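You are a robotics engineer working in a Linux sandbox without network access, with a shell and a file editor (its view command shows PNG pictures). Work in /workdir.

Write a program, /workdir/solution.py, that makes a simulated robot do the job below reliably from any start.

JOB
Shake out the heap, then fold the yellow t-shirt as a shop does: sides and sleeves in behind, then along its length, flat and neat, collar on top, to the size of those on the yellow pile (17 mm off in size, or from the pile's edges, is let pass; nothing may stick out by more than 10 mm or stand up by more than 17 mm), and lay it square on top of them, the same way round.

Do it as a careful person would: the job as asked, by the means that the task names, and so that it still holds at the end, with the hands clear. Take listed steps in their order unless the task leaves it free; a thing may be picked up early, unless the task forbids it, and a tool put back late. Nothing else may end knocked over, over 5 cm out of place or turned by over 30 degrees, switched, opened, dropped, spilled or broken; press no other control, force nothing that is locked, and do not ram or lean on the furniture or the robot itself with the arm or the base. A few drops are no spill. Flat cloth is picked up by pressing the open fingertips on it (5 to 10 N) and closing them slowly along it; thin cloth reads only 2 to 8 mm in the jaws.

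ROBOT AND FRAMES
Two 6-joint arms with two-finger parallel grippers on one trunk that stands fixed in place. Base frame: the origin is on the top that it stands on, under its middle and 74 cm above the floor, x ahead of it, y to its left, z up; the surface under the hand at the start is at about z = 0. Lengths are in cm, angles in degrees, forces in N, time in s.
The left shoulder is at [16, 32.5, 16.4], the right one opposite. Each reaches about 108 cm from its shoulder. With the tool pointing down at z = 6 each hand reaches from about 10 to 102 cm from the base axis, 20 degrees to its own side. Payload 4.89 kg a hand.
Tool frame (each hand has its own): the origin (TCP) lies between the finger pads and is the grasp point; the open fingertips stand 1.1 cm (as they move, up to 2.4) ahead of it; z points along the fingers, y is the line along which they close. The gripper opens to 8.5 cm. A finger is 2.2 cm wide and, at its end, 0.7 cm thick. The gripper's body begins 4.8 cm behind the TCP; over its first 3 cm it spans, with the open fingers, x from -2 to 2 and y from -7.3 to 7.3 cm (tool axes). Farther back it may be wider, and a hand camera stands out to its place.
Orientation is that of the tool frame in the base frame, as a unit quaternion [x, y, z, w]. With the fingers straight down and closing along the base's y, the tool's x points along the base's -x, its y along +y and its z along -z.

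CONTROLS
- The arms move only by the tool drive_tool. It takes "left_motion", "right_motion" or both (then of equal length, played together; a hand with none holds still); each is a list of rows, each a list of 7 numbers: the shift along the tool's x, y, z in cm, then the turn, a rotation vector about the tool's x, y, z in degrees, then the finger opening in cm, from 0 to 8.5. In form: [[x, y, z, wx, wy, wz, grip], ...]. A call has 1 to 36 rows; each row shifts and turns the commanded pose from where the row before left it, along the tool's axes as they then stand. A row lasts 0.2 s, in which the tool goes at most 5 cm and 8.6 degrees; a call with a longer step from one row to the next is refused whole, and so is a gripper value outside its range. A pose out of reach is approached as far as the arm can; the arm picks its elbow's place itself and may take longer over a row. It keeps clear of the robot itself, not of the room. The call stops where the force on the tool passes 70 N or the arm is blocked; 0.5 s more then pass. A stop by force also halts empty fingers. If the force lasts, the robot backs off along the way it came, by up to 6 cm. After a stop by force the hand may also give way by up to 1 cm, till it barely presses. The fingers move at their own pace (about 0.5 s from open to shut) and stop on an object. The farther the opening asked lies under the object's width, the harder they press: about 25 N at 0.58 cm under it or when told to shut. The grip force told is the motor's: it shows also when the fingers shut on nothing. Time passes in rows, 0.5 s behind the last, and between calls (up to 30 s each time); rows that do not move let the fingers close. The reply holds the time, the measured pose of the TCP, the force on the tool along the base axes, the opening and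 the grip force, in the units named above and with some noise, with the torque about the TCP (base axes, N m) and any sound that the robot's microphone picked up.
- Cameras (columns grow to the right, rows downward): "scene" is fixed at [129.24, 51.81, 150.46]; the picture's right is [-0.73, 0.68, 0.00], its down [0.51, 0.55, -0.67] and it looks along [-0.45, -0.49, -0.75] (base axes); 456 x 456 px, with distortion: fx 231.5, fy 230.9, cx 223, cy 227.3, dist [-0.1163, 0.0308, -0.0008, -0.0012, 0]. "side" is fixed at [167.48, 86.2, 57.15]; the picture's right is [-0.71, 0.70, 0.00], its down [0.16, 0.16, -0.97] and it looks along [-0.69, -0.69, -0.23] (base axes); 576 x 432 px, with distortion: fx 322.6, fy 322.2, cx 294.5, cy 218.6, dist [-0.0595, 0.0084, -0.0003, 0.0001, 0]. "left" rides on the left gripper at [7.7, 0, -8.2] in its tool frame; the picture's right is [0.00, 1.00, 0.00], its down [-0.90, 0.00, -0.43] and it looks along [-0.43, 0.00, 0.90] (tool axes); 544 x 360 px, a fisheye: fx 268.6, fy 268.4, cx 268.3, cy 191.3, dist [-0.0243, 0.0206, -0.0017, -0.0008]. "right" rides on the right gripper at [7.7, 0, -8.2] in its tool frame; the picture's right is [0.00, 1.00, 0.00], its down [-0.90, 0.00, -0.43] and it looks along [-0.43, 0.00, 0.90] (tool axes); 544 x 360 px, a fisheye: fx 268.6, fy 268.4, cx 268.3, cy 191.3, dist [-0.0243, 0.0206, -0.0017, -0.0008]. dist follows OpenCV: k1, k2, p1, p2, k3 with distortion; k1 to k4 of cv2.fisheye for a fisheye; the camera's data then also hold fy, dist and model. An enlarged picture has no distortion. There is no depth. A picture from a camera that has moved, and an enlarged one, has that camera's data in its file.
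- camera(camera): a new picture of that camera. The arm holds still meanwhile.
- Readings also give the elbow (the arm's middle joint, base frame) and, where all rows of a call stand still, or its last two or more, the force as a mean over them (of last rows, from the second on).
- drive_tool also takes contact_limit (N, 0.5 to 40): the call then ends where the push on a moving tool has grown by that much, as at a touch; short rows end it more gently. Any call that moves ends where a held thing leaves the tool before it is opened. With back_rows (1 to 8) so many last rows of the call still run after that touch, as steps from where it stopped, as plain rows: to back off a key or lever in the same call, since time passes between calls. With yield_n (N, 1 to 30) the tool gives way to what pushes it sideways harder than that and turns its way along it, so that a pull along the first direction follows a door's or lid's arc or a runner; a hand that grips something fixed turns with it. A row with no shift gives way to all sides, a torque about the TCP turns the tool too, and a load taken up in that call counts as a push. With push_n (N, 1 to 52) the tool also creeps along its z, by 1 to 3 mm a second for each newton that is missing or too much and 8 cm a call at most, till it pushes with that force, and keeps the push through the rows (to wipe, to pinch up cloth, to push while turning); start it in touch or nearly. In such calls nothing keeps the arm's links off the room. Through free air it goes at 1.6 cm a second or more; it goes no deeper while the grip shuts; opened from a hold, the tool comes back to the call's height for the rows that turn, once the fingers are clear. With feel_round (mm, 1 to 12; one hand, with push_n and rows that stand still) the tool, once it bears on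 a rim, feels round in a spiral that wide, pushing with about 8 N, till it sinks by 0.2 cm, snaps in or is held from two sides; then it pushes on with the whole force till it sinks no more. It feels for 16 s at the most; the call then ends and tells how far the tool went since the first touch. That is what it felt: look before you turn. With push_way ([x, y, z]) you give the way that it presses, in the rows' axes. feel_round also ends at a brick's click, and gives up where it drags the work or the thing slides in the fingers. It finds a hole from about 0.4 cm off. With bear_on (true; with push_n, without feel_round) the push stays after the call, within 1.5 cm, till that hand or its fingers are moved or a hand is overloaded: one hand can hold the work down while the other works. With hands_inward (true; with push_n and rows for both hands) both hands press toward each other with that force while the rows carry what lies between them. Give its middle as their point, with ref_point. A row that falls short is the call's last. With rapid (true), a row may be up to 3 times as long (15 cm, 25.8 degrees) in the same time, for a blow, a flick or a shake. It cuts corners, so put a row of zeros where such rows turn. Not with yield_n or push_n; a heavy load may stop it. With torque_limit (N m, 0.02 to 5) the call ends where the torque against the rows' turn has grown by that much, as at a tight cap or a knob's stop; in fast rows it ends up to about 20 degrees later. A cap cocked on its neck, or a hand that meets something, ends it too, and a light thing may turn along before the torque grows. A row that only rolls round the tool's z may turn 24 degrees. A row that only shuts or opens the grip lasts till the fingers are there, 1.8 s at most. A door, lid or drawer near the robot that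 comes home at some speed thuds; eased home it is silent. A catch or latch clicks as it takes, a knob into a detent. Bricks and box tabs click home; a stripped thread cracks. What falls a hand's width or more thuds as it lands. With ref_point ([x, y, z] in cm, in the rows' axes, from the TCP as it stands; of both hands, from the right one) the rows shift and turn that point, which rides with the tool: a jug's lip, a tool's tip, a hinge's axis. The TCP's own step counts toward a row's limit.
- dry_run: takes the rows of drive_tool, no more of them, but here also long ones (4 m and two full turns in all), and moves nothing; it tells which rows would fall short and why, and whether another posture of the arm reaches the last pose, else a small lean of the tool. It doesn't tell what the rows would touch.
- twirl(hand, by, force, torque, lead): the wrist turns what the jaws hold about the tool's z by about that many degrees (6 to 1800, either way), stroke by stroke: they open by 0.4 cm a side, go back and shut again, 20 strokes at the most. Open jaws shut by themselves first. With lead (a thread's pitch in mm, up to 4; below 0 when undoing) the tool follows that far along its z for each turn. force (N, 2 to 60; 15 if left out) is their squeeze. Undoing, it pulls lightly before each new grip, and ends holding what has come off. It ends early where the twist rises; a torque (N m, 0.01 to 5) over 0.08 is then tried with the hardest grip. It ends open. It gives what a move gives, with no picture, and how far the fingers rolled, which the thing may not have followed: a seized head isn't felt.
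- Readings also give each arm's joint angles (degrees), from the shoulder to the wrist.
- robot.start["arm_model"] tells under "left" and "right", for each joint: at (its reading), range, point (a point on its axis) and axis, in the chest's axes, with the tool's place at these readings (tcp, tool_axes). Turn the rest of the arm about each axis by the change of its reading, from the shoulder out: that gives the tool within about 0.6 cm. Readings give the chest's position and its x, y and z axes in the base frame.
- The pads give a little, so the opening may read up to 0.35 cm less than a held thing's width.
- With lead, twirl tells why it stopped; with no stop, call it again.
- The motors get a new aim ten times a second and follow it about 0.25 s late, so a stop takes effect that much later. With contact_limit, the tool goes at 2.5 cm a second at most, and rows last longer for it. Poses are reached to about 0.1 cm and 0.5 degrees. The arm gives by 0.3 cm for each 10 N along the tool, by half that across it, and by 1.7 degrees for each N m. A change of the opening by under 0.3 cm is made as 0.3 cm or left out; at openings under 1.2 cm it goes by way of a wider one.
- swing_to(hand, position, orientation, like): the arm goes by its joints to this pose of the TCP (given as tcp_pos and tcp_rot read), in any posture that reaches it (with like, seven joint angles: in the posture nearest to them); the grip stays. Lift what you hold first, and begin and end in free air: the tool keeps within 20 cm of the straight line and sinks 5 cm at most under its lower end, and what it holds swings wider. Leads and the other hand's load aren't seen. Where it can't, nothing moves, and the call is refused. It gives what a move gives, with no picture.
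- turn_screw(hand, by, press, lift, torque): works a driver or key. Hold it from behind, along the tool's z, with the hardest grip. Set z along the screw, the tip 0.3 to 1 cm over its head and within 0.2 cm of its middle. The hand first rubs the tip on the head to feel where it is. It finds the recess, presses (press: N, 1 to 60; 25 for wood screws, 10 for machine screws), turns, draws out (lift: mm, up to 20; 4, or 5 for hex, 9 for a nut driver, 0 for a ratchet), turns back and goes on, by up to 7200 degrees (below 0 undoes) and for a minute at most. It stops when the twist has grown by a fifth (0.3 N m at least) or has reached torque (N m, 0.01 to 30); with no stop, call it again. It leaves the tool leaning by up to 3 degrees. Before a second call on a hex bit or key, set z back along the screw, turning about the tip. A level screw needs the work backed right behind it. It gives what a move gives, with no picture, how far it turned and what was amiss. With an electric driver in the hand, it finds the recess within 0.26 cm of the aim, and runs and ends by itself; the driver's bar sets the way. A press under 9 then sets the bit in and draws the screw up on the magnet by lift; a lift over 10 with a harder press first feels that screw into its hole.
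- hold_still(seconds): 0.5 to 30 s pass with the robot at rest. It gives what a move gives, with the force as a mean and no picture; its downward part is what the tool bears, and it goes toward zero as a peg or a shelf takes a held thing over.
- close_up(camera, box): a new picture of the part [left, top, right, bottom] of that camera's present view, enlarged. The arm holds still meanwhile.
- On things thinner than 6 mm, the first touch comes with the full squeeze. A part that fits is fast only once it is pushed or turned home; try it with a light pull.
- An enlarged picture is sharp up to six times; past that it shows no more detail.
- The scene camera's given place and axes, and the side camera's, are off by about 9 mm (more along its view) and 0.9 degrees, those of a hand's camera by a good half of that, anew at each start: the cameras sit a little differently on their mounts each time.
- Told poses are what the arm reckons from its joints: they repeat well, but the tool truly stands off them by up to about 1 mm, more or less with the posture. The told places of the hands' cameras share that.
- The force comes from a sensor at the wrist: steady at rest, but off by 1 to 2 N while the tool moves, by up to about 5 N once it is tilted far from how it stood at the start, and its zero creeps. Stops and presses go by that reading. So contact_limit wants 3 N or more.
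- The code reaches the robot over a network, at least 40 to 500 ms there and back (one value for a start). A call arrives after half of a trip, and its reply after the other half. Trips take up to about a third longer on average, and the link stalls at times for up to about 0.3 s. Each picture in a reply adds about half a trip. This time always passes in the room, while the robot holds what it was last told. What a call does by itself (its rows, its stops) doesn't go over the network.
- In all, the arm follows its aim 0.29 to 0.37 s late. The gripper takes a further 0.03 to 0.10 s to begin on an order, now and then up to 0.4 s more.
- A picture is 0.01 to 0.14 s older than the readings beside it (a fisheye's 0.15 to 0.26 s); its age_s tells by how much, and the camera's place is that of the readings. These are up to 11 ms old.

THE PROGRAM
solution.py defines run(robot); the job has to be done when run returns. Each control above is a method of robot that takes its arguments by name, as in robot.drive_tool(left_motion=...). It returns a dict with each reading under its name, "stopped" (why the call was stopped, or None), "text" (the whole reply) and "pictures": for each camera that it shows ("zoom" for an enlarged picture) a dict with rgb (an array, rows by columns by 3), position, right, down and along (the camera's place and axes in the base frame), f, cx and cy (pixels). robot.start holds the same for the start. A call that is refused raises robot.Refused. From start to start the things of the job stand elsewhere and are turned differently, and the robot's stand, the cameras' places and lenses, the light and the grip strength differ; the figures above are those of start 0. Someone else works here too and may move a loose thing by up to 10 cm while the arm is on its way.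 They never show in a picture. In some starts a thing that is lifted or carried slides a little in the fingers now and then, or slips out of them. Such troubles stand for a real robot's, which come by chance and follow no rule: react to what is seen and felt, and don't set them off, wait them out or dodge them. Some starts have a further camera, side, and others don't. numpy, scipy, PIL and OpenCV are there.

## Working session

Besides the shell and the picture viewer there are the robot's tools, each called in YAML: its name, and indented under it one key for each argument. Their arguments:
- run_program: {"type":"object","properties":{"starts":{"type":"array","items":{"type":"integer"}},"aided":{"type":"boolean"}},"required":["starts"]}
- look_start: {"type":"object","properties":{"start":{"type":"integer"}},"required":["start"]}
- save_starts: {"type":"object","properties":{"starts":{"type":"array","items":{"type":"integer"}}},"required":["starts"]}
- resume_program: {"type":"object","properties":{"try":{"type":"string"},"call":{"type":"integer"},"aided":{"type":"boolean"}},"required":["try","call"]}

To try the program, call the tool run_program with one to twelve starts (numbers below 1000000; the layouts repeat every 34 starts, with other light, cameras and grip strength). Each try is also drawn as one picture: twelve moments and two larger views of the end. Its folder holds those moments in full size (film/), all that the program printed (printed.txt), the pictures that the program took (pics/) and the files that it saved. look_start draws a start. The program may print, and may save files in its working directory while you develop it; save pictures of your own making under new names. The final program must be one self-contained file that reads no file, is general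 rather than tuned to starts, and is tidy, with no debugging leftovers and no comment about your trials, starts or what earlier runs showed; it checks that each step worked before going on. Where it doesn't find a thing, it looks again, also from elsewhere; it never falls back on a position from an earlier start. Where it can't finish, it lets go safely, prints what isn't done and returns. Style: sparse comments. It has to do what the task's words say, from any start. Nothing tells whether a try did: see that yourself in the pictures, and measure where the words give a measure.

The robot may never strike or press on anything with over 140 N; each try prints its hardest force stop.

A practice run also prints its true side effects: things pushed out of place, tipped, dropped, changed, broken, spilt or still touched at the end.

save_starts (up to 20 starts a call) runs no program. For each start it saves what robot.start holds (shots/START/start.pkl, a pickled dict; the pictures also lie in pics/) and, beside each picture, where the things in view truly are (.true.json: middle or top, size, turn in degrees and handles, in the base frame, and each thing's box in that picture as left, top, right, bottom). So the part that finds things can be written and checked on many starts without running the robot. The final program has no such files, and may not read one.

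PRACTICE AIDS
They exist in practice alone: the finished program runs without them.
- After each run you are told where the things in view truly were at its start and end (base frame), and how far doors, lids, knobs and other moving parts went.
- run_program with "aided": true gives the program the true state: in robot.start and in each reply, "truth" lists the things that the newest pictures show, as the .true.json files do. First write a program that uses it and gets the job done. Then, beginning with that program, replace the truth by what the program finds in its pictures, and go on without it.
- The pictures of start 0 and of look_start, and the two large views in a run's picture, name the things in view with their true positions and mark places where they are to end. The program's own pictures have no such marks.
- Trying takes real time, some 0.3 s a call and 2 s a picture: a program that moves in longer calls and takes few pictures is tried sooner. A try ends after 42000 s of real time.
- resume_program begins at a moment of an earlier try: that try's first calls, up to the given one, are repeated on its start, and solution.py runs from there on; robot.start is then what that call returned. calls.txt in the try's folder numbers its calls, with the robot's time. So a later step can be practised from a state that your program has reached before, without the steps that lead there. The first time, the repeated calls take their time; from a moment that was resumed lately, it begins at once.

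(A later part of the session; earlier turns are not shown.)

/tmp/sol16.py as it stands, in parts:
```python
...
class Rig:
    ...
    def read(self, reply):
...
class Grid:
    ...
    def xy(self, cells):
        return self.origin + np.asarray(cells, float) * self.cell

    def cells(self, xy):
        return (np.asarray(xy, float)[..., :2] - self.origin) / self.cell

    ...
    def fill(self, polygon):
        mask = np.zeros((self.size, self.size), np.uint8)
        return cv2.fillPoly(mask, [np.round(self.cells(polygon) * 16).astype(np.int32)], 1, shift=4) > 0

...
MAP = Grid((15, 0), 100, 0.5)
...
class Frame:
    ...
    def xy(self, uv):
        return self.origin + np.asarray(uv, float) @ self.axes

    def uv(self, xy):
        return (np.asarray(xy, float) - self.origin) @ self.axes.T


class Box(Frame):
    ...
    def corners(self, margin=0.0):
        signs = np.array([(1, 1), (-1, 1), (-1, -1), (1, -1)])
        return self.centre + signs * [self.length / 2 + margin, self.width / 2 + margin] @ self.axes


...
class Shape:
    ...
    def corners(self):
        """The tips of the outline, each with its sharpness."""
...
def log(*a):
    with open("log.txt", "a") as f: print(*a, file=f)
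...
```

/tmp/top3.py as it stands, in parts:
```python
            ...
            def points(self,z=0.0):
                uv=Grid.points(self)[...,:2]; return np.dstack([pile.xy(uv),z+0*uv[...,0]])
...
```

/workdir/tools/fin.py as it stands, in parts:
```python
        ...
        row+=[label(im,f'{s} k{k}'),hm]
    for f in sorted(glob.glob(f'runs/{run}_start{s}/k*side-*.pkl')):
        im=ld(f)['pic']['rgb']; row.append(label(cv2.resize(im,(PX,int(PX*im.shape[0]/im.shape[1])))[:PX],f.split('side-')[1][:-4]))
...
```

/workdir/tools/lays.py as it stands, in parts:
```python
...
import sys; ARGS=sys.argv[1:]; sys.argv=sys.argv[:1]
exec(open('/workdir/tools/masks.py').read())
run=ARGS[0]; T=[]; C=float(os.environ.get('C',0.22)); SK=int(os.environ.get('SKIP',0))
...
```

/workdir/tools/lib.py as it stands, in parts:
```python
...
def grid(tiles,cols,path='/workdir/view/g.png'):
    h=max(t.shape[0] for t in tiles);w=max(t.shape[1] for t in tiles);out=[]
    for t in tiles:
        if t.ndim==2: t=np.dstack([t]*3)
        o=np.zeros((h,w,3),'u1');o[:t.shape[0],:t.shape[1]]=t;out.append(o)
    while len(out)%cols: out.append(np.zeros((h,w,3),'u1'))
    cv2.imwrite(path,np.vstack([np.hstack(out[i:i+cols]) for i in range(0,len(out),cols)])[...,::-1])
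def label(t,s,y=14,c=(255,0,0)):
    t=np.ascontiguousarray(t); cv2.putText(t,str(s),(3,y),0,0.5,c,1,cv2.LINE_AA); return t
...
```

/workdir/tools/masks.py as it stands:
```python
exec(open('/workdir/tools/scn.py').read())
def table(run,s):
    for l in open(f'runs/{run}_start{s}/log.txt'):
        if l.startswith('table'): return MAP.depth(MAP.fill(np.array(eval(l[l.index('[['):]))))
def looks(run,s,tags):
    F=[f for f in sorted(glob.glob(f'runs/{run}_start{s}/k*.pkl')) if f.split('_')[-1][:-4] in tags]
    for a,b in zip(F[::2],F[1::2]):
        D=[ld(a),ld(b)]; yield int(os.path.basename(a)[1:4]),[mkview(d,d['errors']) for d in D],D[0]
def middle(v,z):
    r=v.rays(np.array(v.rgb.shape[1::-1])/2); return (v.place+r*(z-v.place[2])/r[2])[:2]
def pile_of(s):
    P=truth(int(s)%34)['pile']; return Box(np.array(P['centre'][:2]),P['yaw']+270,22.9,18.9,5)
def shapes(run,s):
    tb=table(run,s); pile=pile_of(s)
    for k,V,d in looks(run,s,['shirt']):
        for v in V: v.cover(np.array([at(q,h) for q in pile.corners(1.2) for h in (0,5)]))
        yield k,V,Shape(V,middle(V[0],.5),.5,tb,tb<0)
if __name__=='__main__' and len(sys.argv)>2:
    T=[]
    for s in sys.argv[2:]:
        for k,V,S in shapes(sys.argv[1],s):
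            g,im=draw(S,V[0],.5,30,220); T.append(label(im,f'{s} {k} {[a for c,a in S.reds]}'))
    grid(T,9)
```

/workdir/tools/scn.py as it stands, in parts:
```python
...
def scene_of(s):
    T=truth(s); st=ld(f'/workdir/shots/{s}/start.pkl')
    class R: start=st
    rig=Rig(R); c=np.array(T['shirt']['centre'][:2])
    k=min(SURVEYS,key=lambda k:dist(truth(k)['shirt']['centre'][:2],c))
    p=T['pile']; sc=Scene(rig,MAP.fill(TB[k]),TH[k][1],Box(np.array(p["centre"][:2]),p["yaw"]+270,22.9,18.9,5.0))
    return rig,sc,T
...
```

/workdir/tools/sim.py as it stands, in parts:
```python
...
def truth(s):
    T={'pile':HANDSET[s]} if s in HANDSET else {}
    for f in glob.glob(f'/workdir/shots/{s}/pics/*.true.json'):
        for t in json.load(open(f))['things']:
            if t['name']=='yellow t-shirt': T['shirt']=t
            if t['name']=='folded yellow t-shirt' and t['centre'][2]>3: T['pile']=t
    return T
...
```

```bash
cd /workdir; export OMP_NUM_THREADS=1; cat > /tmp/laid.py <<'E'
import sys; ARGS=sys.argv[1:]; sys.argv=sys.argv[:1]
exec(open('/workdir/tools/masks.py').read())
run=ARGS[0]; T=[]
for s in ARGS[1:]:
    P=pile_of(s); t=open(f'runs/{run}_start{s}/log.txt').read()
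    i=t.rindex('\nstack'); print('==',s); print('\n'.join(l[:260] for l in t[i+1:].split('\n')[:6] if not l.startswith(' ')))
    for f in sorted(glob.glob(f'runs/{run}_start{s}/k*side-*.pkl')):
        d=ld(f); tt=[x for x in d['truth'] if x['name']=='yellow t-shirt']
        if 'hemfold' in f: continue
        im=d['pic']['rgb']; T.append(label(cv2.resize(im,(320,int(320*im.shape[0]/im.shape[1])))[:320],s+' '+f.split('side-')[1][:-4]))
        if tt: x=tt[0]; print('  ',f.split('side-')[1][:-4],'centre',P.uv(x['centre'][:2]).round(1),'corners',P.uv(np.array(x['corners'])[:,:2]).round(1).tolist(),'neck',P.uv(x['neck'][:2]).round(1))
grid(T,6)
E
python3 /tmp/laid.py 016 1 2 5 9 0 25 19 11 26
```

```text
== 1
stack [41.1 14.2] [242.3  22.   18. ] 1.0 [[[25.2, -0.5, 2.8, -27.7, -12.6, -2.4, 0.0], [38.1, -7.3, 2.8, 152.3, 5.1, -11.7, 0.0]]] [[51.9, 37.9, 9.3, -103.7, 21.8, 5.0, 0.0], [48.5, 24.1, 9.3, 76.3, 17.1, -14.5, 0.0]]
press [ 1.2 -0.3] t=374.3 real=4658 l:[25.23, -0.46, 2.87] F[-0.1, -0.2, 1.9] w4.93 r:[38.15, -7.29, 2.82] F[-1.2, -0.7, 0.0] w5.13 
press [3.7 2.5] t=375.3 real=4688 l:[25.24, -0.45, 2.69] F[0.0, -0.3, 4.4] w4.93 r:[38.14, -7.27, 2.61] F[-0.7, 0.4, 2.8] w5.17 
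press [7.6 5. ] t=376.4 real=4717 l:[25.23, -0.53, 2.66] F[-0.7, 0.8, 8.3] w4.99 r:[38.15, -7.26, 2.6] F[-1.6, 0.5, 5.3] w5.17 
pinched t=379.3 real=4834 l:[26.2, 1.18, 3.15] F[-0.1, -3.3, 10.0] w0.77 r:[39.25, -5.51, 3.0] F[-1.1, -1.0, 7.7] w0.79 
moved t=387.1 real=5123 l:[51.94, 38.04, 9.17] F[-1.5, -0.2, 0.5] w0.68 r:[48.37, 24.18, 9.04] F[-1.9, 1.5, 0.9] w0.73 
   laid centre [13.1  0.4] corners [[1.6, 7.4], [3.0, -9.3], [19.8, -8.6], [20.6, 9.4]] neck [ 1.4 -0.6]
   end centre [13.3  0.4] corners [[1.4, 7.5], [2.9, -9.4], [22.4, -7.6], [22.3, 9.2]] neck [ 1.4 -0.5]
== 2
stack [17.9 -6.3] [370.9  22.1  18.4] 16.7 [[[36.5, 4.9, 2.8, -79.1, 6.0, 11.3, 0.0], [39.4, -9.8, 2.8, 100.9, 9.7, -8.3, 0.0]]] [[26.9, -39.7, 8.8, -89.6, 34.9, 15.2, 0.0], [26.3, -53.3, 8.8, 90.4, 19.9, 20.1, 0.0]]
press [1.4 0.5] t=355.2 real=3955 l:[36.55, 4.91, 2.85] F[0.0, -0.1, 0.9] w5.04 r:[39.42, -9.85, 2.85] F[0.5, 0.4, 0.5] w5.04 
press [3.7 3.3] t=356.4 real=3994 l:[36.58, 4.91, 2.62] F[0.4, 0.6, 3.2] w5.07 r:[39.45, -9.85, 2.66] F[-0.6, 0.6, 3.3] w5.04 
press [6.3 4.3] t=357.6 real=4036 l:[36.61, 4.91, 2.61] F[-0.3, 0.9, 5.8] w5.07 r:[39.47, -9.84, 2.65] F[-0.5, 0.6, 4.3] w5.04 
pinched t=360.5 real=4206 l:[34.73, 4.52, 3.08] F[2.2, 0.2, 9.3] w0.76 r:[37.51, -10.19, 3.04] F[2.3, 3.8, 9.1] w0.76 
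moved t=370.9 real=4700 l:[26.57, -39.63, 8.73] F[1.0, -0.5, -0.3] w0.68 r:[26.3, -53.36, 9.08] F[1.3, 1.4, 1.1] w0.72 
   laid centre [12.9 -0.3] corners [[1.7, 8.3], [1.7, -9.0], [21.0, -8.7], [20.0, 8.0]] neck [ 1.1 -1.2]
   end centre [13.1 -0.3] corners [[1.7, 8.3], [1.7, -9.0], [21.7, -8.5], [22.0, 7.7]] neck [ 1.1 -1.2]
== 5
stack [44.1 17. ] [242.7  22.2  18.1] 7.6 [[[29.0, 1.7, 2.8, -27.3, -12.6, -2.5, 0.0], [40.3, -4.1, 2.8, 152.7, 5.2, -11.7, 0.0]]] [[42.1, 42.5, 9.0, -124.6, 22.1, -3.1, 0.0], [35.1, 32.4, 9.0, 55.4, 10.8, -19.6, 0.0]]
press [1.1 0.2] t=376.3 real=4549 l:[29.05, 1.71, 2.84] F[0.1, 0.2, 0.5] w5.0 r:[40.25, -4.16, 2.85] F[-0.3, -0.1, 1.2] w5.0 
press [3.8 2.4] t=377.5 real=4589 l:[29.02, 1.71, 2.63] F[-0.3, 0.9, 3.2] w5.0 r:[40.25, -4.18, 2.64] F[-0.4, -0.6, 3.4] w5.0 
press [5.6 5.2] t=378.6 real=4626 l:[29.02, 1.7, 2.62] F[-0.4, 1.4, 5.0] w5.0 r:[40.25, -4.18, 2.63] F[-1.4, -0.4, 6.2] w5.0 
pinched t=380.9 real=4717 l:[30.07, 3.4, 3.09] F[1.7, -1.0, 8.7] w0.72 r:[41.25, -2.24, 3.15] F[-2.2, 1.2, 12.1] w0.85 
moved t=392.1 real=5132 l:[42.0, 42.71, 8.74] F[-2.2, 0.3, 1.3] w0.68 r:[35.08, 32.37, 8.87] F[-1.5, 1.6, 2.8] w0.76 
   laid centre [12.3 -0.2] corners [[0.9, 7.9], [3.8, -10.6], [20.2, -8.6], [19.9, 9.0]] neck [ 1. -1.]
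   end centre [12.5 -0.3] corners [[1.0, 7.9], [3.7, -10.6], [21.7, -8.3], [22.1, 8.1]] neck [ 1. -1.]
== 9
stack [24.3  8.7] [326.6  22.2  18.2] 7.8 [[[45.6, 3.6, 2.8, -123.4, 12.2, 4.0, 0.0], [37.4, -8.8, 2.8, 56.6, 1.2, -12.8, 0.0]]] [[32.6, -43.0, 9.2, -57.2, 14.1, 15.0, 0.0], [40.0, -55.2, 9.3, 122.8, 13.8, -3.0, 0.0]]
press [1.4 0.5] t=408.1 real=5004 l:[45.61, 3.56, 2.82] F[0.4, 0.7, 1.6] w5.04 r:[37.46, -8.86, 2.84] F[-0.4, 0.5, 1.0] w5.04 
press [3.3 2.5] t=409.3 real=5037 l:[45.63, 3.6, 2.63] F[0.0, 0.9, 3.5] w5.04 r:[37.45, -8.85, 2.67] F[-0.4, 0.2, 3.0] w5.04 
press [7.6 6.7] t=410.6 real=5077 l:[45.65, 3.58, 2.6] F[0.8, 2.0, 7.8] w5.07 r:[37.49, -8.86, 2.63] F[-0.9, -1.4, 7.2] w5.07 
pinched t=413.1 real=5165 l:[43.98, 4.63, 3.15] F[0.8, 0.3, 12.0] w0.73 r:[35.87, -7.7, 3.05] F[1.6, 0.4, 10.0] w0.76 
moved t=423.1 real=5494 l:[32.45, -42.95, 9.15] F[1.8, 1.6, 2.2] w0.64 r:[39.99, -55.21, 9.4] F[1.1, 1.1, 1.4] w0.67 
   laid centre [13.1 -0.3] corners [[1.9, 7.9], [1.6, -8.0], [20.5, -8.6], [19.3, 8.6]] neck [ 1.2 -1.1]
   end centre [13.4 -0.3] corners [[1.8, 7.9], [1.6, -8.0], [22.0, -8.8], [22.7, 8.0]] neck [ 1.2 -1.1]
== 0
stack [24.3 -1.2] [29.4 21.8 18.7] 13.0 [[[38.0, 15.3, 2.8, -60.6, 4.5, 8.3, 0.0], [45.6, 2.0, 2.8, 119.4, 11.9, -4.8, 0.0]]] [[32.5, 27.1, 9.2, 39.7, -2.0, -21.1, 0.0], [44.2, 35.4, 8.3, 219.7, 13.4, -47.4, 0.0]]
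press [ 0.7 -0.6] t=406.4 real=5102 l:[38.01, 15.36, 2.85] F[-0.8, -0.3, 2.1] w5.04 r:[45.55, 2.05, 2.88] F[1.1, 0.8, 0.6] w5.07 
press [1.4 0.7] t=407.6 real=5134 l:[38.03, 15.36, 2.5] F[-0.9, -0.4, 2.8] w5.04 r:[45.56, 2.03, 2.66] F[0.4, 0.6, 1.9] w5.07 
press [7.3 7.1] t=408.9 real=5186 l:[38.08, 15.38, 2.45] F[-1.3, 0.0, 8.7] w5.12 r:[45.6, 2.08, 2.58] F[1.2, 1.2, 8.3] w5.15 
pinched t=411.9 real=5283 l:[36.37, 14.36, 2.83] F[2.4, 0.4, 11.6] w0.84 r:[43.94, 1.07, 3.01] F[1.3, 3.3, 11.9] w0.87 
moved t=423.1 real=5651 l:[32.41, 27.04, 9.2] F[-2.0, 0.6, -1.6] w0.67 r:[43.94, 35.28, 8.27] F[0.2, 3.0, 0.7] w0.81 
   laid centre [12.4  0.2] corners [[2.6, -9.7], [19.7, -8.4], [21.2, 7.3], [2.6, 9.6]] neck [ 1.7 -1.7]
   end centre [12.6  0.3] corners [[2.6, -9.7], [22.4, -7.7], [22.2, 8.0], [2.6, 9.6]] neck [ 1.7 -1.5]
== 25
stack [16.7 -5.7] [360.1  21.8  18.4] 28.3 [[[36.8, 2.0, 2.8, 90.1, 8.0, 15.0, 0.0], [36.8, -13.2, 2.8, 90.1, 8.0, -15.0, 0.0]]] [[22.9, -44.2, 8.3, 108.8, 42.6, 14.5, 0.0], [27.2, -57.9, 8.6, 108.8, 39.6, -7.7, 0.0]]
press [1.4 0.8] t=329.6 real=3766 l:[36.8, 1.93, 2.9] F[-0.5, -1.5, 1.3] w5.03 r:[36.88, -13.25, 2.92] F[-0.1, -0.9, 0.9] w5.0 
press [4.2 3.4] t=330.6 real=3804 l:[36.84, 1.92, 2.72] F[-1.2, -0.8, 4.1] w5.03 r:[36.9, -13.25, 2.69] F[-1.4, -0.9, 3.5] w5.0 
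press [4.3 5.2] t=331.5 real=3842 l:[36.84, 1.92, 2.72] F[-1.1, -0.7, 4.2] w5.03 r:[36.94, -13.25, 2.67] F[-1.3, -1.0, 5.3] w5.0 
pinched t=333.7 real=3953 l:[34.84, 1.95, 3.18] F[1.7, -1.2, 7.6] w0.85 r:[34.95, -13.24, 3.02] F[1.8, 0.6, 8.1] w0.82 
moved t=342.6 real=4399 l:[22.76, -44.08, 8.38] F[1.6, -1.5, 5.3] w0.71 r:[27.11, -57.92, 8.72] F[1.2, -1.2, -1.7] w0.75 
   laid centre [12.7 -0.7] corners [[2.3, 7.3], [2.8, -10.8], [20.4, -8.8], [20.1, 7.7]] neck [ 1.9 -2.9]
   end centre [13.  -0.7] corners [[2.2, 7.2], [2.7, -10.9], [21.8, -8.9], [22.3, 7.9]] neck [ 1.8 -2.9]
== 19
stack [22.2 13.8] [325.6  21.4  17.2] 4.3 [[[42.3, 8.3, 2.8, -124.4, 12.3, 3.7, 0.0], [34.5, -3.1, 2.8, 55.6, 0.9, -12.8, 0.0]]] [[43.0, -36.5, 9.1, -116.5, -11.2, 22.3, 0.0], [37.2, -48.9, 9.2, 63.5, -13.4, -4.5, 0.0]]
press [1.1 1.1] t=317.1 real=3913 l:[42.37, 8.29, 2.81] F[-0.3, -0.4, 2.3] w5.04 r:[34.59, -3.09, 2.84] F[-0.5, -0.5, 0.8] w5.04 
press [3.9 2.9] t=318.1 real=3948 l:[42.37, 8.3, 2.61] F[-0.9, 0.3, 5.1] w5.04 r:[34.57, -3.09, 2.63] F[-1.0, -0.5, 2.6] w5.08 
press [5.  5.5] t=319.2 real=3989 l:[42.39, 8.29, 2.59] F[-1.1, -0.2, 6.2] w5.08 r:[34.59, -3.1, 2.61] F[-1.6, -1.2, 5.2] w5.08 
pinched t=322.1 real=4129 l:[40.78, 9.43, 3.08] F[0.1, -2.0, 11.8] w0.85 r:[32.99, -1.86, 3.0] F[2.1, -1.3, 8.2] w0.88 
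moved t=333.8 real=4725 l:[42.93, -36.36, 8.96] F[1.6, -2.6, 2.2] w0.76 r:[37.07, -49.02, 9.09] F[0.9, -0.4, -0.4] w0.85 
   laid centre [12.9 -0.4] corners [[0.9, -7.6], [20.0, -8.6], [19.8, 8.3], [1.7, 7.4]] neck [ 1.3 -0.6]
   end centre [13.1 -0.3] corners [[0.8, -7.5], [21.7, -8.2], [22.6, 7.8], [1.7, 7.5]] neck [ 1.2 -0.5]
== 11
stack [17.8 -0.9] [-4.2 21.7 18.3] 17.7 [[[38.3, 5.0, 2.8, -94.2, 8.7, 9.4, 0.0], [37.2, -9.8, 2.8, 85.8, 7.3, -10.6, 0.0]]] [[27.0, -42.8, 8.7, -84.7, 33.5, 18.2, 0.0], [27.8, -56.5, 8.7, 95.3, 23.5, 17.3, 0.0]]
press [0.8 0.8] t=391.1 real=4320 l:[38.26, 5.08, 2.88] F[0.6, -0.6, 1.6] w5.04 r:[37.17, -9.82, 2.88] F[0.1, -0.4, 1.1] w5.04 
press [2.2 2.2] t=392.4 real=4375 l:[38.25, 5.07, 2.64] F[0.5, -0.7, 3.0] w5.04 r:[37.19, -9.81, 2.65] F[-0.1, -0.7, 2.5] w5.08 
press [5.1 7. ] t=393.7 real=4428 l:[38.3, 5.06, 2.61] F[0.3, -1.0, 5.9] w5.08 r:[37.24, -9.81, 2.6] F[-0.5, -1.1, 7.3] w5.11 
pinched t=396.8 real=4659 l:[36.31, 5.11, 3.06] F[2.6, -3.2, 10.0] w1.04 r:[35.31, -9.67, 3.1] F[1.8, -0.4, 10.9] w0.92 
moved t=407.6 real=5080 l:[26.95, -42.69, 8.41] F[3.9, -2.1, 5.0] w0.92 r:[27.79, -56.41, 8.93] F[3.0, 1.1, 4.3] w0.79 
   laid centre [13.7 -0.1] corners [[2.5, 7.5], [4.5, -9.8], [20.5, -8.2], [19.4, 8.5]] neck [ 3.  -0.3]
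   end centre [14.4 -0.1] corners [[2.6, 7.6], [4.5, -9.7], [22.9, -8.5], [23.4, 8.1]] neck [ 3.1 -0.3]
== 26
stack [39.9 12.8] [240.7  22.7  18.5] 1.1 [[[23.0, -1.9, 2.8, -29.3, -8.3, -4.5, 0.0], [36.2, -9.3, 2.8, 150.7, 4.8, -11.9, 0.0]]] [[53.0, 36.6, 9.0, -108.9, 22.2, 3.0, 0.0], [48.1, 22.4, 9.0, 71.1, 15.7, -15.9, 0.0]]
press [3.3 0.7] t=380.4 real=4832 l:[23.02, -1.89, 2.8] F[-0.7, 0.8, 2.0] w5.0 r:[36.23, -9.23, 2.82] F[0.3, 1.6, 1.2] w5.0 
press [3.  4.7] t=381.4 real=4857 l:[23.04, -1.9, 2.68] F[-0.7, 1.1, 1.7] w5.04 r:[36.23, -9.23, 2.67] F[-0.4, 1.9, 5.2] w5.04 
press [3.4 4.7] t=382.3 real=4884 l:[23.03, -1.9, 2.58] F[-0.6, 0.3, 2.1] w5.04 r:[36.23, -9.23, 2.67] F[-0.3, 2.0, 5.2] w5.04 
press [6.6 4.3] t=383.2 real=4914 l:[23.03, -1.91, 2.57] F[-1.1, 1.4, 5.3] w5.04 r:[36.23, -9.23, 2.67] F[-0.4, 1.9, 4.8] w5.04 
pinched t=385.4 real=5002 l:[24.06, -0.25, 3.06] F[0.6, -1.8, 9.4] w0.84 r:[37.26, -7.4, 3.03] F[-2.3, 0.0, 7.8] w0.8 
   laid centre [12.9  0.3] corners [[1.5, 9.0], [1.5, -8.0], [20.7, -8.4], [20.9, 8.6]] neck [0.8 1. ]
   end centre [13.   0.4] corners [[1.5, 9.0], [1.5, -8.0], [22.4, -8.1], [23.0, 8.4]] neck [0.8 1. ]
```

View /workdir/view/g.png

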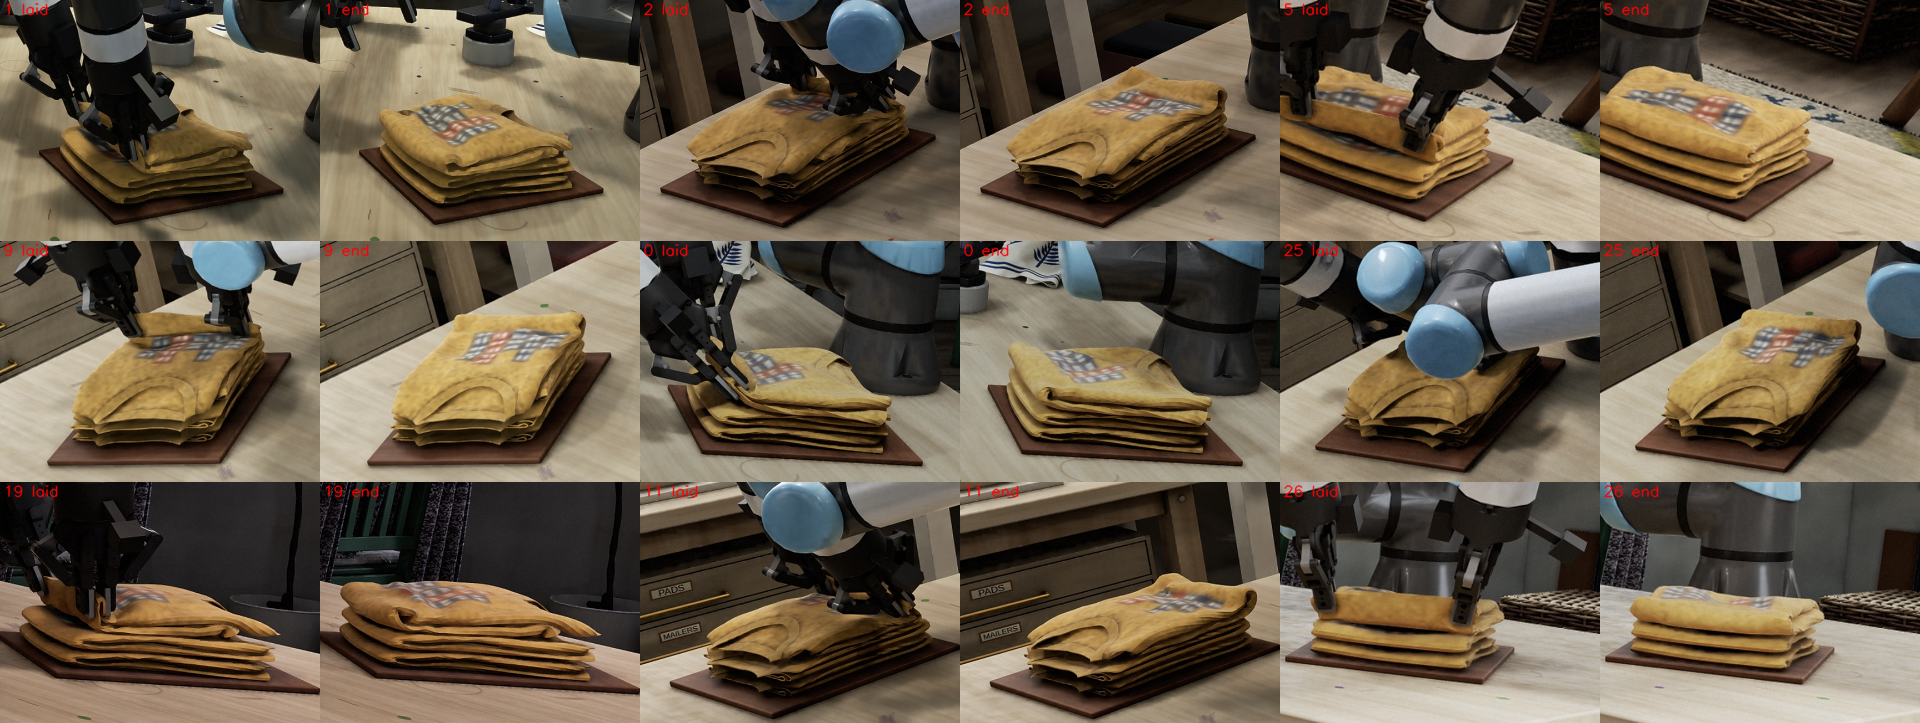

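```bash
cd /workdir; export OMP_NUM_THREADS=1; cat > /tmp/bite.py <<'E'
import sys; sys.argv=sys.argv[:1]
exec(open('/workdir/tools/masks.py').read())
R=[]
for run in ('013','014','015','016'):
  for d in sorted(glob.glob(f'runs/{run}_start*')):
    s=d.split('start')[1]; t=open(d+'/log.txt').read()
    if '\nstack' not in t: continue
    i=t.rindex('\nstack'); L=t[i+1:].split('\n'); P=pile_of(s)
    box=[float(x) for x in re.findall(r'[-\d.e+]+',L[0].split(']')[1])]
    pin=[l for l in L if l.startswith('pinched')]; mv=[l for l in L if l.startswith('moved')]; fin=[l for l in L if ' final ' in l]
    if not fin or not mv: continue
    w=[float(x) for x in re.findall(r' w([\d.]+)',pin[0])]; w2=[float(x) for x in re.findall(r' w([\d.]+)',mv[0])]
    neck=eval(re.findall(r'\]\] (\[.*?\])',fin[0])[0]); uv=P.uv(neck[:2])
    print(run,s,box,w,w2,'neck',uv.round(1),'centre err %.1f'%(uv[0]-0.6+box[1]/2-11.45)); R.append((np.mean(w),np.mean(w2),box[1],box[2],uv[0]-0.6+box[1]/2-11.45))
R=np.array(R); print(np.corrcoef(R.T)[-1].round(2)); 
for k in (0,1): p=np.polyfit(R[:,k],R[:,-1],1); print(p, R[:,-1].std(), (R[:,-1]-np.polyval(p,R[:,k])).std())
E
python3 /tmp/bite.py; cat tools/sim.py; cat tools/build.sh; cat /tmp/allfake.sh
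```

```text
013 11 [359.5, 43.5, 18.0] [0.36, 0.49] [0.32, 0.43] neck [2.  0.4] centre err 11.7
013 14 [2.2, 21.4, 20.2] [0.47, 0.4] [0.4, 0.4] neck [ 23.8 -18.3] centre err 22.4
013 16 [359.8, 21.3, 17.6] [0.69, 0.69] [0.2, 0.64] neck [0.1 3.4] centre err -1.3
013 17 [328.7, 43.0, 17.6] [0.4, 0.59] [0.31, 0.25] neck [0.8 0.7] centre err 10.3
013 19 [-12.0, 21.3, 18.4] [0.43, 0.59] [0.4, 0.52] neck [40.5 -6.1] centre err 39.1
013 2 [345.5, 21.4, 18.3] [0.29, 0.8] [0.29, 0.68] neck [14.2 11.7] centre err 12.9
013 29 [327.9, 22.0, 20.1] [0.53, 0.37] [0.4, 0.31] neck [11.3 10.2] centre err 10.3
013 7 [160.8, 43.7, 17.4] [0.35, 0.26] [0.32, 0.26] neck [3.9 1.7] centre err 13.7
013 9 [334.5, 21.3, 18.3] [0.73, 0.84] [0.31, 0.73] neck [ 0.6 -0. ] centre err -0.8
014 10 [120.9, 22.9, 19.1] [0.64, 0.36] [0.48, 0.36] neck [6.2 7. ] centre err 5.6
014 14 [204.5, 22.3, 18.0] [0.68, 0.8] [0.44, 0.65] neck [ 1.1 -0.7] centre err 0.2
014 17 [335.4, 22.0, 18.2] [0.78, 0.84] [0.71, 0.78] neck [3.7 3.8] centre err 2.6
014 2 [181.4, 22.2, 18.6] [0.68, 0.72] [0.68, 0.68] neck [ 0.7 -0.4] centre err -0.2
014 29 [201.1, 22.3, 18.7] [0.81, 0.59] [0.43, 0.53] neck [1.  1.5] centre err 0.1
014 4 [29.8, 21.9, 18.7] [0.79, 0.84] [0.72, 0.77] neck [18.8 -1.5] centre err 17.7
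014 7 [88.8, 22.9, 19.0] [0.67, 0.83] [0.61, 0.58] neck [-0.3  1.2] centre err -0.9
015 1 [239.0, 22.1, 19.1] [0.73, 0.92] [0.68, 0.79] neck [ 2.2 -0.1] centre err 1.2
015 13 [33.8, 22.4, 19.6] [0.76, 0.76] [0.67, 0.67] neck [ 0.4 -0.8] centre err -0.5
015 14 [352.2, 21.6, 18.4] [0.8, 0.87] [0.76, 0.8] neck [ 2.4 -0.8] centre err 1.1
015 19 [329.2, 21.1, 18.2] [0.79, 0.85] [0.72, 0.76] neck [1.2 0.4] centre err -0.3
015 2 [-4.4, 21.8, 17.5] [0.8, 0.8] [0.76, 0.8] neck [2.2 2. ] centre err 1.1
015 22 [240.9, 21.5, 19.3] [0.8, 0.84] [0.72, 0.76] neck [ 0.1 -2. ] centre err -1.2
015 3 [28.8, 21.5, 18.9] [0.79, 0.89] [0.72, 0.72] neck [0.8 1. ] centre err -0.5
015 4 [14.4, 21.6, 19.2] [0.79, 0.72] [0.67, 0.67] neck [0.7 0.8] centre err -0.6
015 5 [241.5, 22.3, 19.3] [0.85, 0.79] [0.72, 0.72] neck [ 1. -1.] centre err 0.1
015 9 [329.6, 21.6, 20.0] [0.81, 0.81] [0.76, 0.76] neck [ 0.7 -0. ] centre err -0.5
016 0 [29.4, 21.8, 18.7] [0.84, 0.87] [0.67, 0.81] neck [ 1.7 -1.5] centre err 0.6
016 1 [242.3, 22.0, 18.0] [0.77, 0.79] [0.68, 0.73] neck [ 1.4 -0.5] centre err 0.3
016 11 [-4.2, 21.7, 18.3] [1.04, 0.92] [0.92, 0.79] neck [ 3.1 -0.3] centre err 1.9
016 19 [325.6, 21.4, 17.2] [0.85, 0.88] [0.76, 0.85] neck [ 1.2 -0.5] centre err -0.2
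016 2 [370.9, 22.1, 18.4] [0.76, 0.76] [0.68, 0.72] neck [ 1.1 -1.2] centre err 0.1
016 25 [360.1, 21.8, 18.4] [0.85, 0.82] [0.71, 0.75] neck [ 1.8 -2.9] centre err 0.6
016 26 [240.7, 22.7, 18.5] [0.84, 0.8] [0.77, 0.73] neck [0.8 1. ] centre err 0.1
016 5 [242.7, 22.2, 18.1] [0.72, 0.85] [0.68, 0.76] neck [ 1. -1.] centre err 0.1
016 9 [326.6, 22.2, 18.2] [0.73, 0.76] [0.64, 0.67] neck [ 1.2 -1.1] centre err 0.3
[-0.65 -0.52  0.26  0.06  1.  ]
[-35.3   29.58] 8.418950761452807 6.407862325348058
[-27.22  21.13] 8.418950761452807 7.209199348115748
"""kinematic fake with a crude renderer"""
import pickle,sys,os,json,glob,time,traceback
G={}; exec(compile(open(os.environ.get("SOL","/workdir/solution.py")).read(),'/workdir/solution.py','exec'),G); globals().update({k:v for k,v in G.items() if not k.startswith('__')})
G['keep']=lambda n,o:pickle.dump(o,open('/tmp/noway_%d.pkl'%(time.time()%1e6),'wb')) if n=='noway' else None
VERB=os.environ.get('V','1')
G['log']=lambda *a:print(*a) if VERB!='0' else None
G['say']=(lambda *a:None) if VERB!='2' else G['say']
ld=lambda f:pickle.load(open(f,'rb'))
TB=ld('/tmp/TB.pkl');TH=ld('/tmp/TH.pkl')
rng=np.random.default_rng(1)
NO=cv2.GaussianBlur(rng.normal(0,1,(1024,1024)).astype('f4'),(0,0),1.5); NO/=NO.std()
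BIG=cv2.GaussianBlur(rng.normal(0,1,(1024,1024)).astype('f4'),(0,0),9); BIG/=BIG.std()
def tex(T,xy,cell=0.12): return cv2.remap(T,((xy/cell)%1023).astype('f4'),None,cv2.INTER_LINEAR)
HANDSET={28:dict(centre=[4.5,-20,4],yaw=-90),32:dict(centre=[10.5,-21,4],yaw=-108)}
def truth(s):
    T={'pile':HANDSET[s]} if s in HANDSET else {}
    for f in glob.glob(f'/workdir/shots/{s}/pics/*.true.json'):
        for t in json.load(open(f))['things']:
            if t['name']=='yellow t-shirt': T['shirt']=t
            if t['name']=='folded yellow t-shirt' and t['centre'][2]>3: T['pile']=t
    return T
SURVEYS=[0,1,2,9,12,15,17,18,20,27,28,32]
UG=Grid((20,0),40,0.1)
class Fake:
    Refused=RuntimeError
    def __init__(s,i):
        s.start=ld(f'/workdir/shots/{i}/start.pkl'); s.cur=dict(s.start); T=truth(i); s.arms={h:Arm(s.start,h) for h in HANDS}
        c=np.array(T['shirt']['centre'][:2]); k=min(SURVEYS,key=lambda k:dist(truth(k)['shirt']['centre'][:2],c))
        s.table=MAP.fill(TB[k]); s.others=np.any([s.table&False]+list(TH[k][1]),0)
        s.pile=Frame(np.array(T['pile']['centre'][:2]),T['pile']['yaw']+270)
        oc=np.array(T['shirt']['own_corners'])[2:,:2]; m=oc.mean(0); s.frame=Frame(m,bearing(oc[0]-oc[1])); d=dist(*oc)/2+1
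        s.poly=np.array([(d,0),(4,7),(-4,7),(-d,0),(-4,-7),(4,-7)]); s.kind='heap'; s.face=(-1)**i; s.print=None
        s.P={h:np.array(s.start[h+'_tcp_pos'],float) for h in HANDS}; s.R={h:Rotation.from_quat(s.start[h+'_tcp_rot']).as_matrix() for h in HANDS}
        s.g={h:8.5 for h in HANDS}; s.held={h:False for h in HANDS}; s.trail=[]; s.awake=0; s.minroom=99
    def tips(s): return np.array([s.P[h]+2.4*s.R[h][:,2] for h in HANDS])
    def drive_tool(s,**kw):
        s.cur=dict(s.cur,stopped=None,text=''); n=max(len(kw.get(h+'_motion',[])) for h in HANDS); assert 0<n<=36
        for k in range(n):
            was=any(s.held.values())
            for h in HANDS:
                if h+'_motion' not in kw: continue
                r=kw[h+'_motion'][k]; m=3 if kw.get('rapid') else 1
                assert np.linalg.norm(r[:3])<=5*m and np.linalg.norm(r[3:6])<=8.6*m and 0<=r[6]<=8.5,r
                s.P[h]=s.P[h]+s.R[h]@np.array(r[:3]); s.R[h]=s.R[h]@Rotation.from_rotvec(r[3:6],degrees=True).as_matrix()
                if r[6]==0 and s.g[h]>0: s.held[h]=s.tips()[HANDS.index(h),2]<2; s.pinched=s.tips()[:,:2]; s.trail=[]
                if r[6]>0: s.held[h]=False
                s.g[h]=r[6]
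            sol=[s.arms[h].solve(s.P[h],s.R[h]) for h in HANDS]; s.minroom=min(s.minroom,sol[0][2],sol[1][2],arms_gap(sol[0][1],sol[1][1]))
            if was: s.trail.append(s.tips()[:,:2]); s.awake+=.2
            if was and not any(s.held.values()): s.released()
            if kw.get('contact_limit')==4:
                span={'heap':43,'rect':29.5,'flat':29.5}.get(s.kind,30); t=s.tips(); over=dist(*t)-span
                if over>0:
                    for h,sg in zip(HANDS,(-1,1)): s.P[h]=s.P[h]+sg*over/2*unit(t[0]-t[1])
                    s.cur['stopped']='touch'; break
        for h in HANDS:
            R=s.R[h]; low=s.P[h][2]+2.38*R[2,2]-1.1*abs(R[2,0]); F=max(0,0.3-low)*33; j=s.arms[h].solve(s.P[h],R)[0]
            s.cur.update({h+'_tcp_pos':np.round(s.P[h]+[0,0,.03*F],2).tolist(),h+'_tcp_rot':list(Rotation.from_matrix(R).as_quat()),h+'_width':(0.75 if s.kind=='fold3' else 0.3) if s.held[h] else s.g[h],h+'_joint angles':[j[0],j[1],0,*j[2:]],h+'_wrist_force':[0,0,round(F,1)]})
        s.cur['clock']+=n*.2+.7
        return s.cur
    def released(s):
        if s.kind=='flat' and s.trail and s.frame.uv(s.pinched)[:,0].min()<30:
            a,b=s.frame.uv(s.pinched),s.frame.uv(s.trail[-1]); d=(b-a)[:,1].mean()
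            if d*a[0,1]>0: s.frame=Frame(s.frame.xy((0,d+1.2*np.sign(d))),s.frame.angle); return print('   FAKE tugged',d.round(1))
        if len(s.trail)<9: return print('   (let go)')
        L,R=s.trail[-1]; mid=(L+R)/2; way=unit(perp(L-R)); way*=np.sign(way@(mid-np.mean(s.trail[-6],0)))
        if s.kind=='heap':
            s.frame=Frame(mid+10*way,bearing(-way)); s.kind='rect'; H=[(11,0),(11,22.5),(14,21),(19,16),(44,16)]
            s.poly=np.array(H+[(u,-v) for u,v in H[::-1]]); s.print=(13,19,-s.face)
        elif s.kind in('rect','flat') and (s.frame.uv(s.pinched)[:,0]>30).all():
            sg=np.sign(s.frame.uv(s.pinched[0])[1]); s.frame=Frame(mid-41.7*way,bearing(way)); s.face*=sg*np.sign(s.frame.uv(L)[1])
            s.poly=OUTLINE.copy(); s.kind='flat'; s.print=(11,20,1) if s.face<0 else None
        elif s.kind in('flat','fold1'):
            a,b=s.frame.uv(s.pinched),s.frame.uv(s.trail[-1]); sg=np.sign(a[0,1]); cr=(sg*(a[:,1]+b[:,1])/2-1.25+.55).mean()
            m=UG.fill(s.poly)&(sg*UG.points()[...,1]<cr); s.poly=UG.outline(m)[::3]; s.kind={'flat':'fold1','fold1':'fold2'}[s.kind]
        elif s.kind=='fold2' and s.frame.uv(s.pinched)[0,0]>35: s.poly=UG.outline(UG.fill(s.poly)&(UG.points()[...,0]<22.5))[::3]; s.kind='fold3'
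        elif s.kind in('fold2','fold3'): s.kind='done'; s.poly=s.poly*0; print('   placed at',s.pile.uv(s.trail[-1]).round(1).tolist())
        else: print('   ?? unexpected release',s.kind)
        print('   FAKE ->',s.kind,s.frame.origin.round(1),round(s.frame.angle,1),'face',s.face)
    def hold_still(s,seconds): s.cur=dict(s.cur); s.cur['clock']+=seconds; return s.cur
    def render(s,pic,shape):
        v=View(dict(pic,rgb=np.zeros((*shape,3),'u1'))); rays=v.rays(np.stack(np.meshgrid(np.arange(shape[1]),np.arange(shape[0])),-1))
        hit=lambda z:(v.place+rays*((z-v.place[2])/np.minimum(rays[...,2:],-1e-3)))[...,:2]
        xy=hit(0); im=np.array([90,80,70.])*(1+.1*tex(BIG,hit(-74),.5))[...,None]
        on=MAP.sample(s.table,xy)>.5; im[on]=(np.array([170,155,135.])*(1+.02*tex(NO,xy)+.035*tex(BIG,xy,.2))[...,None])[on]
        on=MAP.sample(s.others,xy)>.5; im[on]=(np.array([150,160,170.])*(1+.3*np.sign(tex(NO,xy,.5)))[...,None])[on]
        def cloth(uv,on,pr):
            im[on]=(np.array([200,160,65.])*(1+.05*tex(NO,uv))[...,None])[on]
            if pr:
                p=on&(uv[...,0]>pr[0])&(uv[...,0]<pr[1])&(abs(uv[...,1])<6); chk=(1+.4*np.sign(np.sin(uv[...,0]*4)*np.sin(uv[...,1]*4)))[...,None]
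                im[p]=(np.array([110,110,125.])*chk)[p]; p&=abs(uv[...,1]-1.6*pr[2])<1.2; im[p]=(np.array([170,90,70.])*chk)[p]
        if s.kind!='done':
            uv=s.frame.uv(hit(.4)); cloth(uv,UG.sample(UG.fill(s.poly),uv)>.5,s.print)
        if s.kind=='heap':
            for z in (2,4,6,8): uv=s.frame.uv(hit(z)); cloth(uv+z*7,np.linalg.norm(uv,axis=-1)<7.5-.6*z,None)
        top=7 if s.kind=='done' else 4
        for z in range(1,top+1): uv=s.pile.uv(hit(z+.4)); cloth(uv,(abs(uv)<[10.95,8.95]).all(-1),(1,8,1) if z==top else None)
        return dict(pic,rgb=np.clip(im,0,255).astype('u1'))
    def pic(s,h):
        R=s.R[h]; return dict(s.start['pictures'][h],position=s.P[h]+R@[7.7,0,-8.2],right=R[:,1],down=R@[-.902,0,-.431],along=R@[-.431,0,.902])
    def camera(s,camera): return {'pictures':{camera:s.render(s.pic(camera),(360,544))}}
    def close_up(s,camera,box):
        p=s.pic(camera); v=View(p); q=v.rays([box[:2],box[2:],(box[0],box[3]),(box[2],box[1])])@v.axes.T; q=q[:,:2]/q[:,2:]; lo,hi=q.min(0),q.max(0); f=540/(hi-lo).max()
        p=dict(p,f=f,fy=f,cx=-lo[0]*f,cy=-lo[1]*f,model=None); return {'pictures':{'zoom':s.render(p,tuple(((hi-lo)*f).astype(int)[::-1]))}}
if __name__=='__main__':
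    os.makedirs('/tmp/fk',exist_ok=True); os.chdir('/tmp/fk')
    for i in sys.argv[1:]:
        print('== start',i); t=time.time(); f=Fake(int(i))
        try: G['run'](f)
        except Exception: traceback.print_exc()
        print('== end',i,f.kind,'clock %.0f awake %.0f minroom %.1f cpu %.0f'%(f.cur['clock'],f.awake,f.minroom,time.time()-t),flush=True)
#!/bin/bash
cd /workdir; cat $(ls src/[a-y]_*.py) src/dev.py "$@" > solution.py
#!/bin/bash
# usage: allfake.sh SOL starts...
export OMP_NUM_THREADS=1 SOL=$1; shift; cd /workdir; mkdir -p /tmp/fake
printf "%s\n" "$@" | xargs -P 2 -I{} sh -c 'timeout 900 python tools/sim.py {} > /tmp/fake/{}.txt 2>&1'
```

```bash
cd /workdir; grep -H "left the tool" runs/01*_start*/log.txt | sed -E 's/ F\[[^]]*\]//g; s/real=[0-9]+//; s/: the held.*//' | cut -c6-170; echo; for r in 015 016; do cat runs/${r}_start*/log.txt | grep -c "^pinched"; cat runs/${r}_start*/log.txt | grep "^pinched" | grep -c "w0.0 "; done
```

```text
014_start13/log.txt:stretched t=184.5  l:[10.65, 9.53, 47.2] w0.36 r:[28.14, -20.63, 47.44] w0.0 stopped in row 2 (right hand)
015_start0/log.txt:moved t=105.3  l:[23.26, 13.11, 29.97] w0.0 r:[9.49, -5.0, 29.86] w0.28 stopped in row 12 (left hand)
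015_start7/log.txt:moved t=147.3  l:[66.57, 0.84, 47.15] w0.35 r:[46.97, -34.29, 47.53] w0.0 stopped in row 2 (right hand)
016_start7/log.txt:stretched t=152.0  l:[61.48, 10.06, 47.3] w0.35 r:[51.81, -26.55, 47.47] w0.0 stopped in row 3 (right hand)
016_start8/log.txt:moved t=155.2  l:[40.23, -32.58, 46.64] w0.28 r:[0.08, -23.16, 46.9] w0.0 stopped in row 19 (right hand)

76
2
92
3
```

```bash
cd /workdir; export OMP_NUM_THREADS=1; ls shots/12/pics shots/28/pics; cat > /tmp/cdview.py <<'E'
import sys; sys.argv=sys.argv[:1]
exec(open('/workdir/tools/masks.py').read())
T=[]
for s in (12,15,20,28,32):
    rig,sc,TT=scene_of(s)
    im=np.zeros((*sc.table.shape,3),'u1'); im[sc.table]=(120,110,90); im[sc.free>0]=(190,180,160); im[MAP.fill(sc.pile.corners())]=(220,180,40)
    for m in sc.others: im[m]=(90,120,200)
    c=MAP.cells(np.array(TT['shirt']['centre'][:2])).round().astype(int); cv2.circle(im,tuple(c.tolist()),20,(255,120,0),2)
    a,b=(MAP.cells(sc.pile.xy((u,0))).round().astype(int).tolist() for u in (11,0)); cv2.arrowedLine(im,tuple(a),tuple(b),(0,0,0),1)
    for x in range(-60,101,20):
        for y in range(-80,81,20): p=MAP.cells(np.array([x,y])).round().astype(int); cv2.circle(im,tuple(p.tolist()),1,(255,0,0) if x==y==0 else (60,60,60),-1)
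    for x,y in ((80,0),(0,80)): cv2.putText(im,f'{x},{y}',tuple(MAP.cells(np.array([x,y])).round().astype(int).tolist()),0,.4,(255,255,255))
    print(s,sc.pile.centre,sc.pile.angle,TT['shirt']['centre'],[ (MAP.points()[m][:,:2].mean(0).round(),m.sum()/4) for m in sc.others])
    T.append(label(im,str(s)))
for s in (12,15,20,28,32):
    im=cv2.imread(f'shots/{s}/pics/000_scene.png')[...,::-1]; T.append(cv2.resize(im[120:340,110:330],T[0].shape[1::-1],interpolation=cv2.INTER_CUBIC))
grid(T,5)
E
python3 /tmp/cdview.py; cat /tmp/cd3.py
```

```text
shots/12/pics:
000_left.json
000_left.png
000_left.true.json
000_right.json
000_right.png
000_right.true.json
000_scene.json
000_scene.png
000_scene.true.json
000_side.json
000_side.png
000_side.true.json

shots/28/pics:
000_left.json
000_left.png
000_left.true.json
000_right.json
000_right.png
000_right.true.json
000_scene.json
000_scene.png
000_scene.true.json
000_side.json
000_side.png
000_side.true.json
12 [22.3 -8. ] 221.0 [4.3, 15.7, 3.2] [(array([-20.,  66.]), np.float64(179.75))]
15 [ 28.2 -13.3] 218.0 [4.3, 15.8, 3.2] [(array([-21.,  66.]), np.float64(233.0))]
20 [17.5 -7.4] 225.0 [-3.6, 24.6, 3.2] [(array([-22.,  69.]), np.float64(432.0))]
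28 [  4.5 -20. ] 180 [14.8, 9.9, 3.2] [(array([32., 52.]), np.float64(462.75))]
32 [ 10.5 -21. ] 162 [14.8, 9.9, 3.2] [(array([32., 52.]), np.float64(462.75))]
exec(open('/workdir/tools/scn.py').read())
Layout._folding_places=lambda s,side:[]
for s in map(int,sys.argv[1:]):
    rig,sc,T=scene_of(s); t=time.time(); L=Layout(Planner(rig,sc))
    crowd=L._crowding(OUTLINE)
    for ang in range(0,360,15):
        costs=np.where((L.angles==ang)&(L.centres[:,0]<-15),crowd+0.3*(L.centres[:,0]+0.8*L.centres[:,1]),np.inf)
        for n in range(2):
            k=costs.argmin()
            if crowd[k]>40: break
            costs[(np.linalg.norm(L.centres-L.centres[k],axis=1)<6)]=np.inf
            F=Frame(L._xy(0,0)[k],L.angles[k])
            lays=[round(L.planner.fit(Lay(F.xy((HEM_GRIP[0]-1.3,0)),F.angle,sd).finish(Path(),HEM_SPAN),bound=300).cost,0) for sd in (1,-1)]
            print(s,L.centres[k],L.angles[k],'crowd %.0f'%crowd[k],'lay',*lays,end=' ')
            if min(lays)<300: print('sides',*[round(L.side_fold(F,np.array([SLEEVE_GRIP,HEM_GRIP])*[1,f],f*9.45,300).cost,0) for f in (1,-1)],'hem %.0f'%L.hem_fold(L._folded(F,LENGTH),22.9).cost,end='')
            print(flush=True)
```

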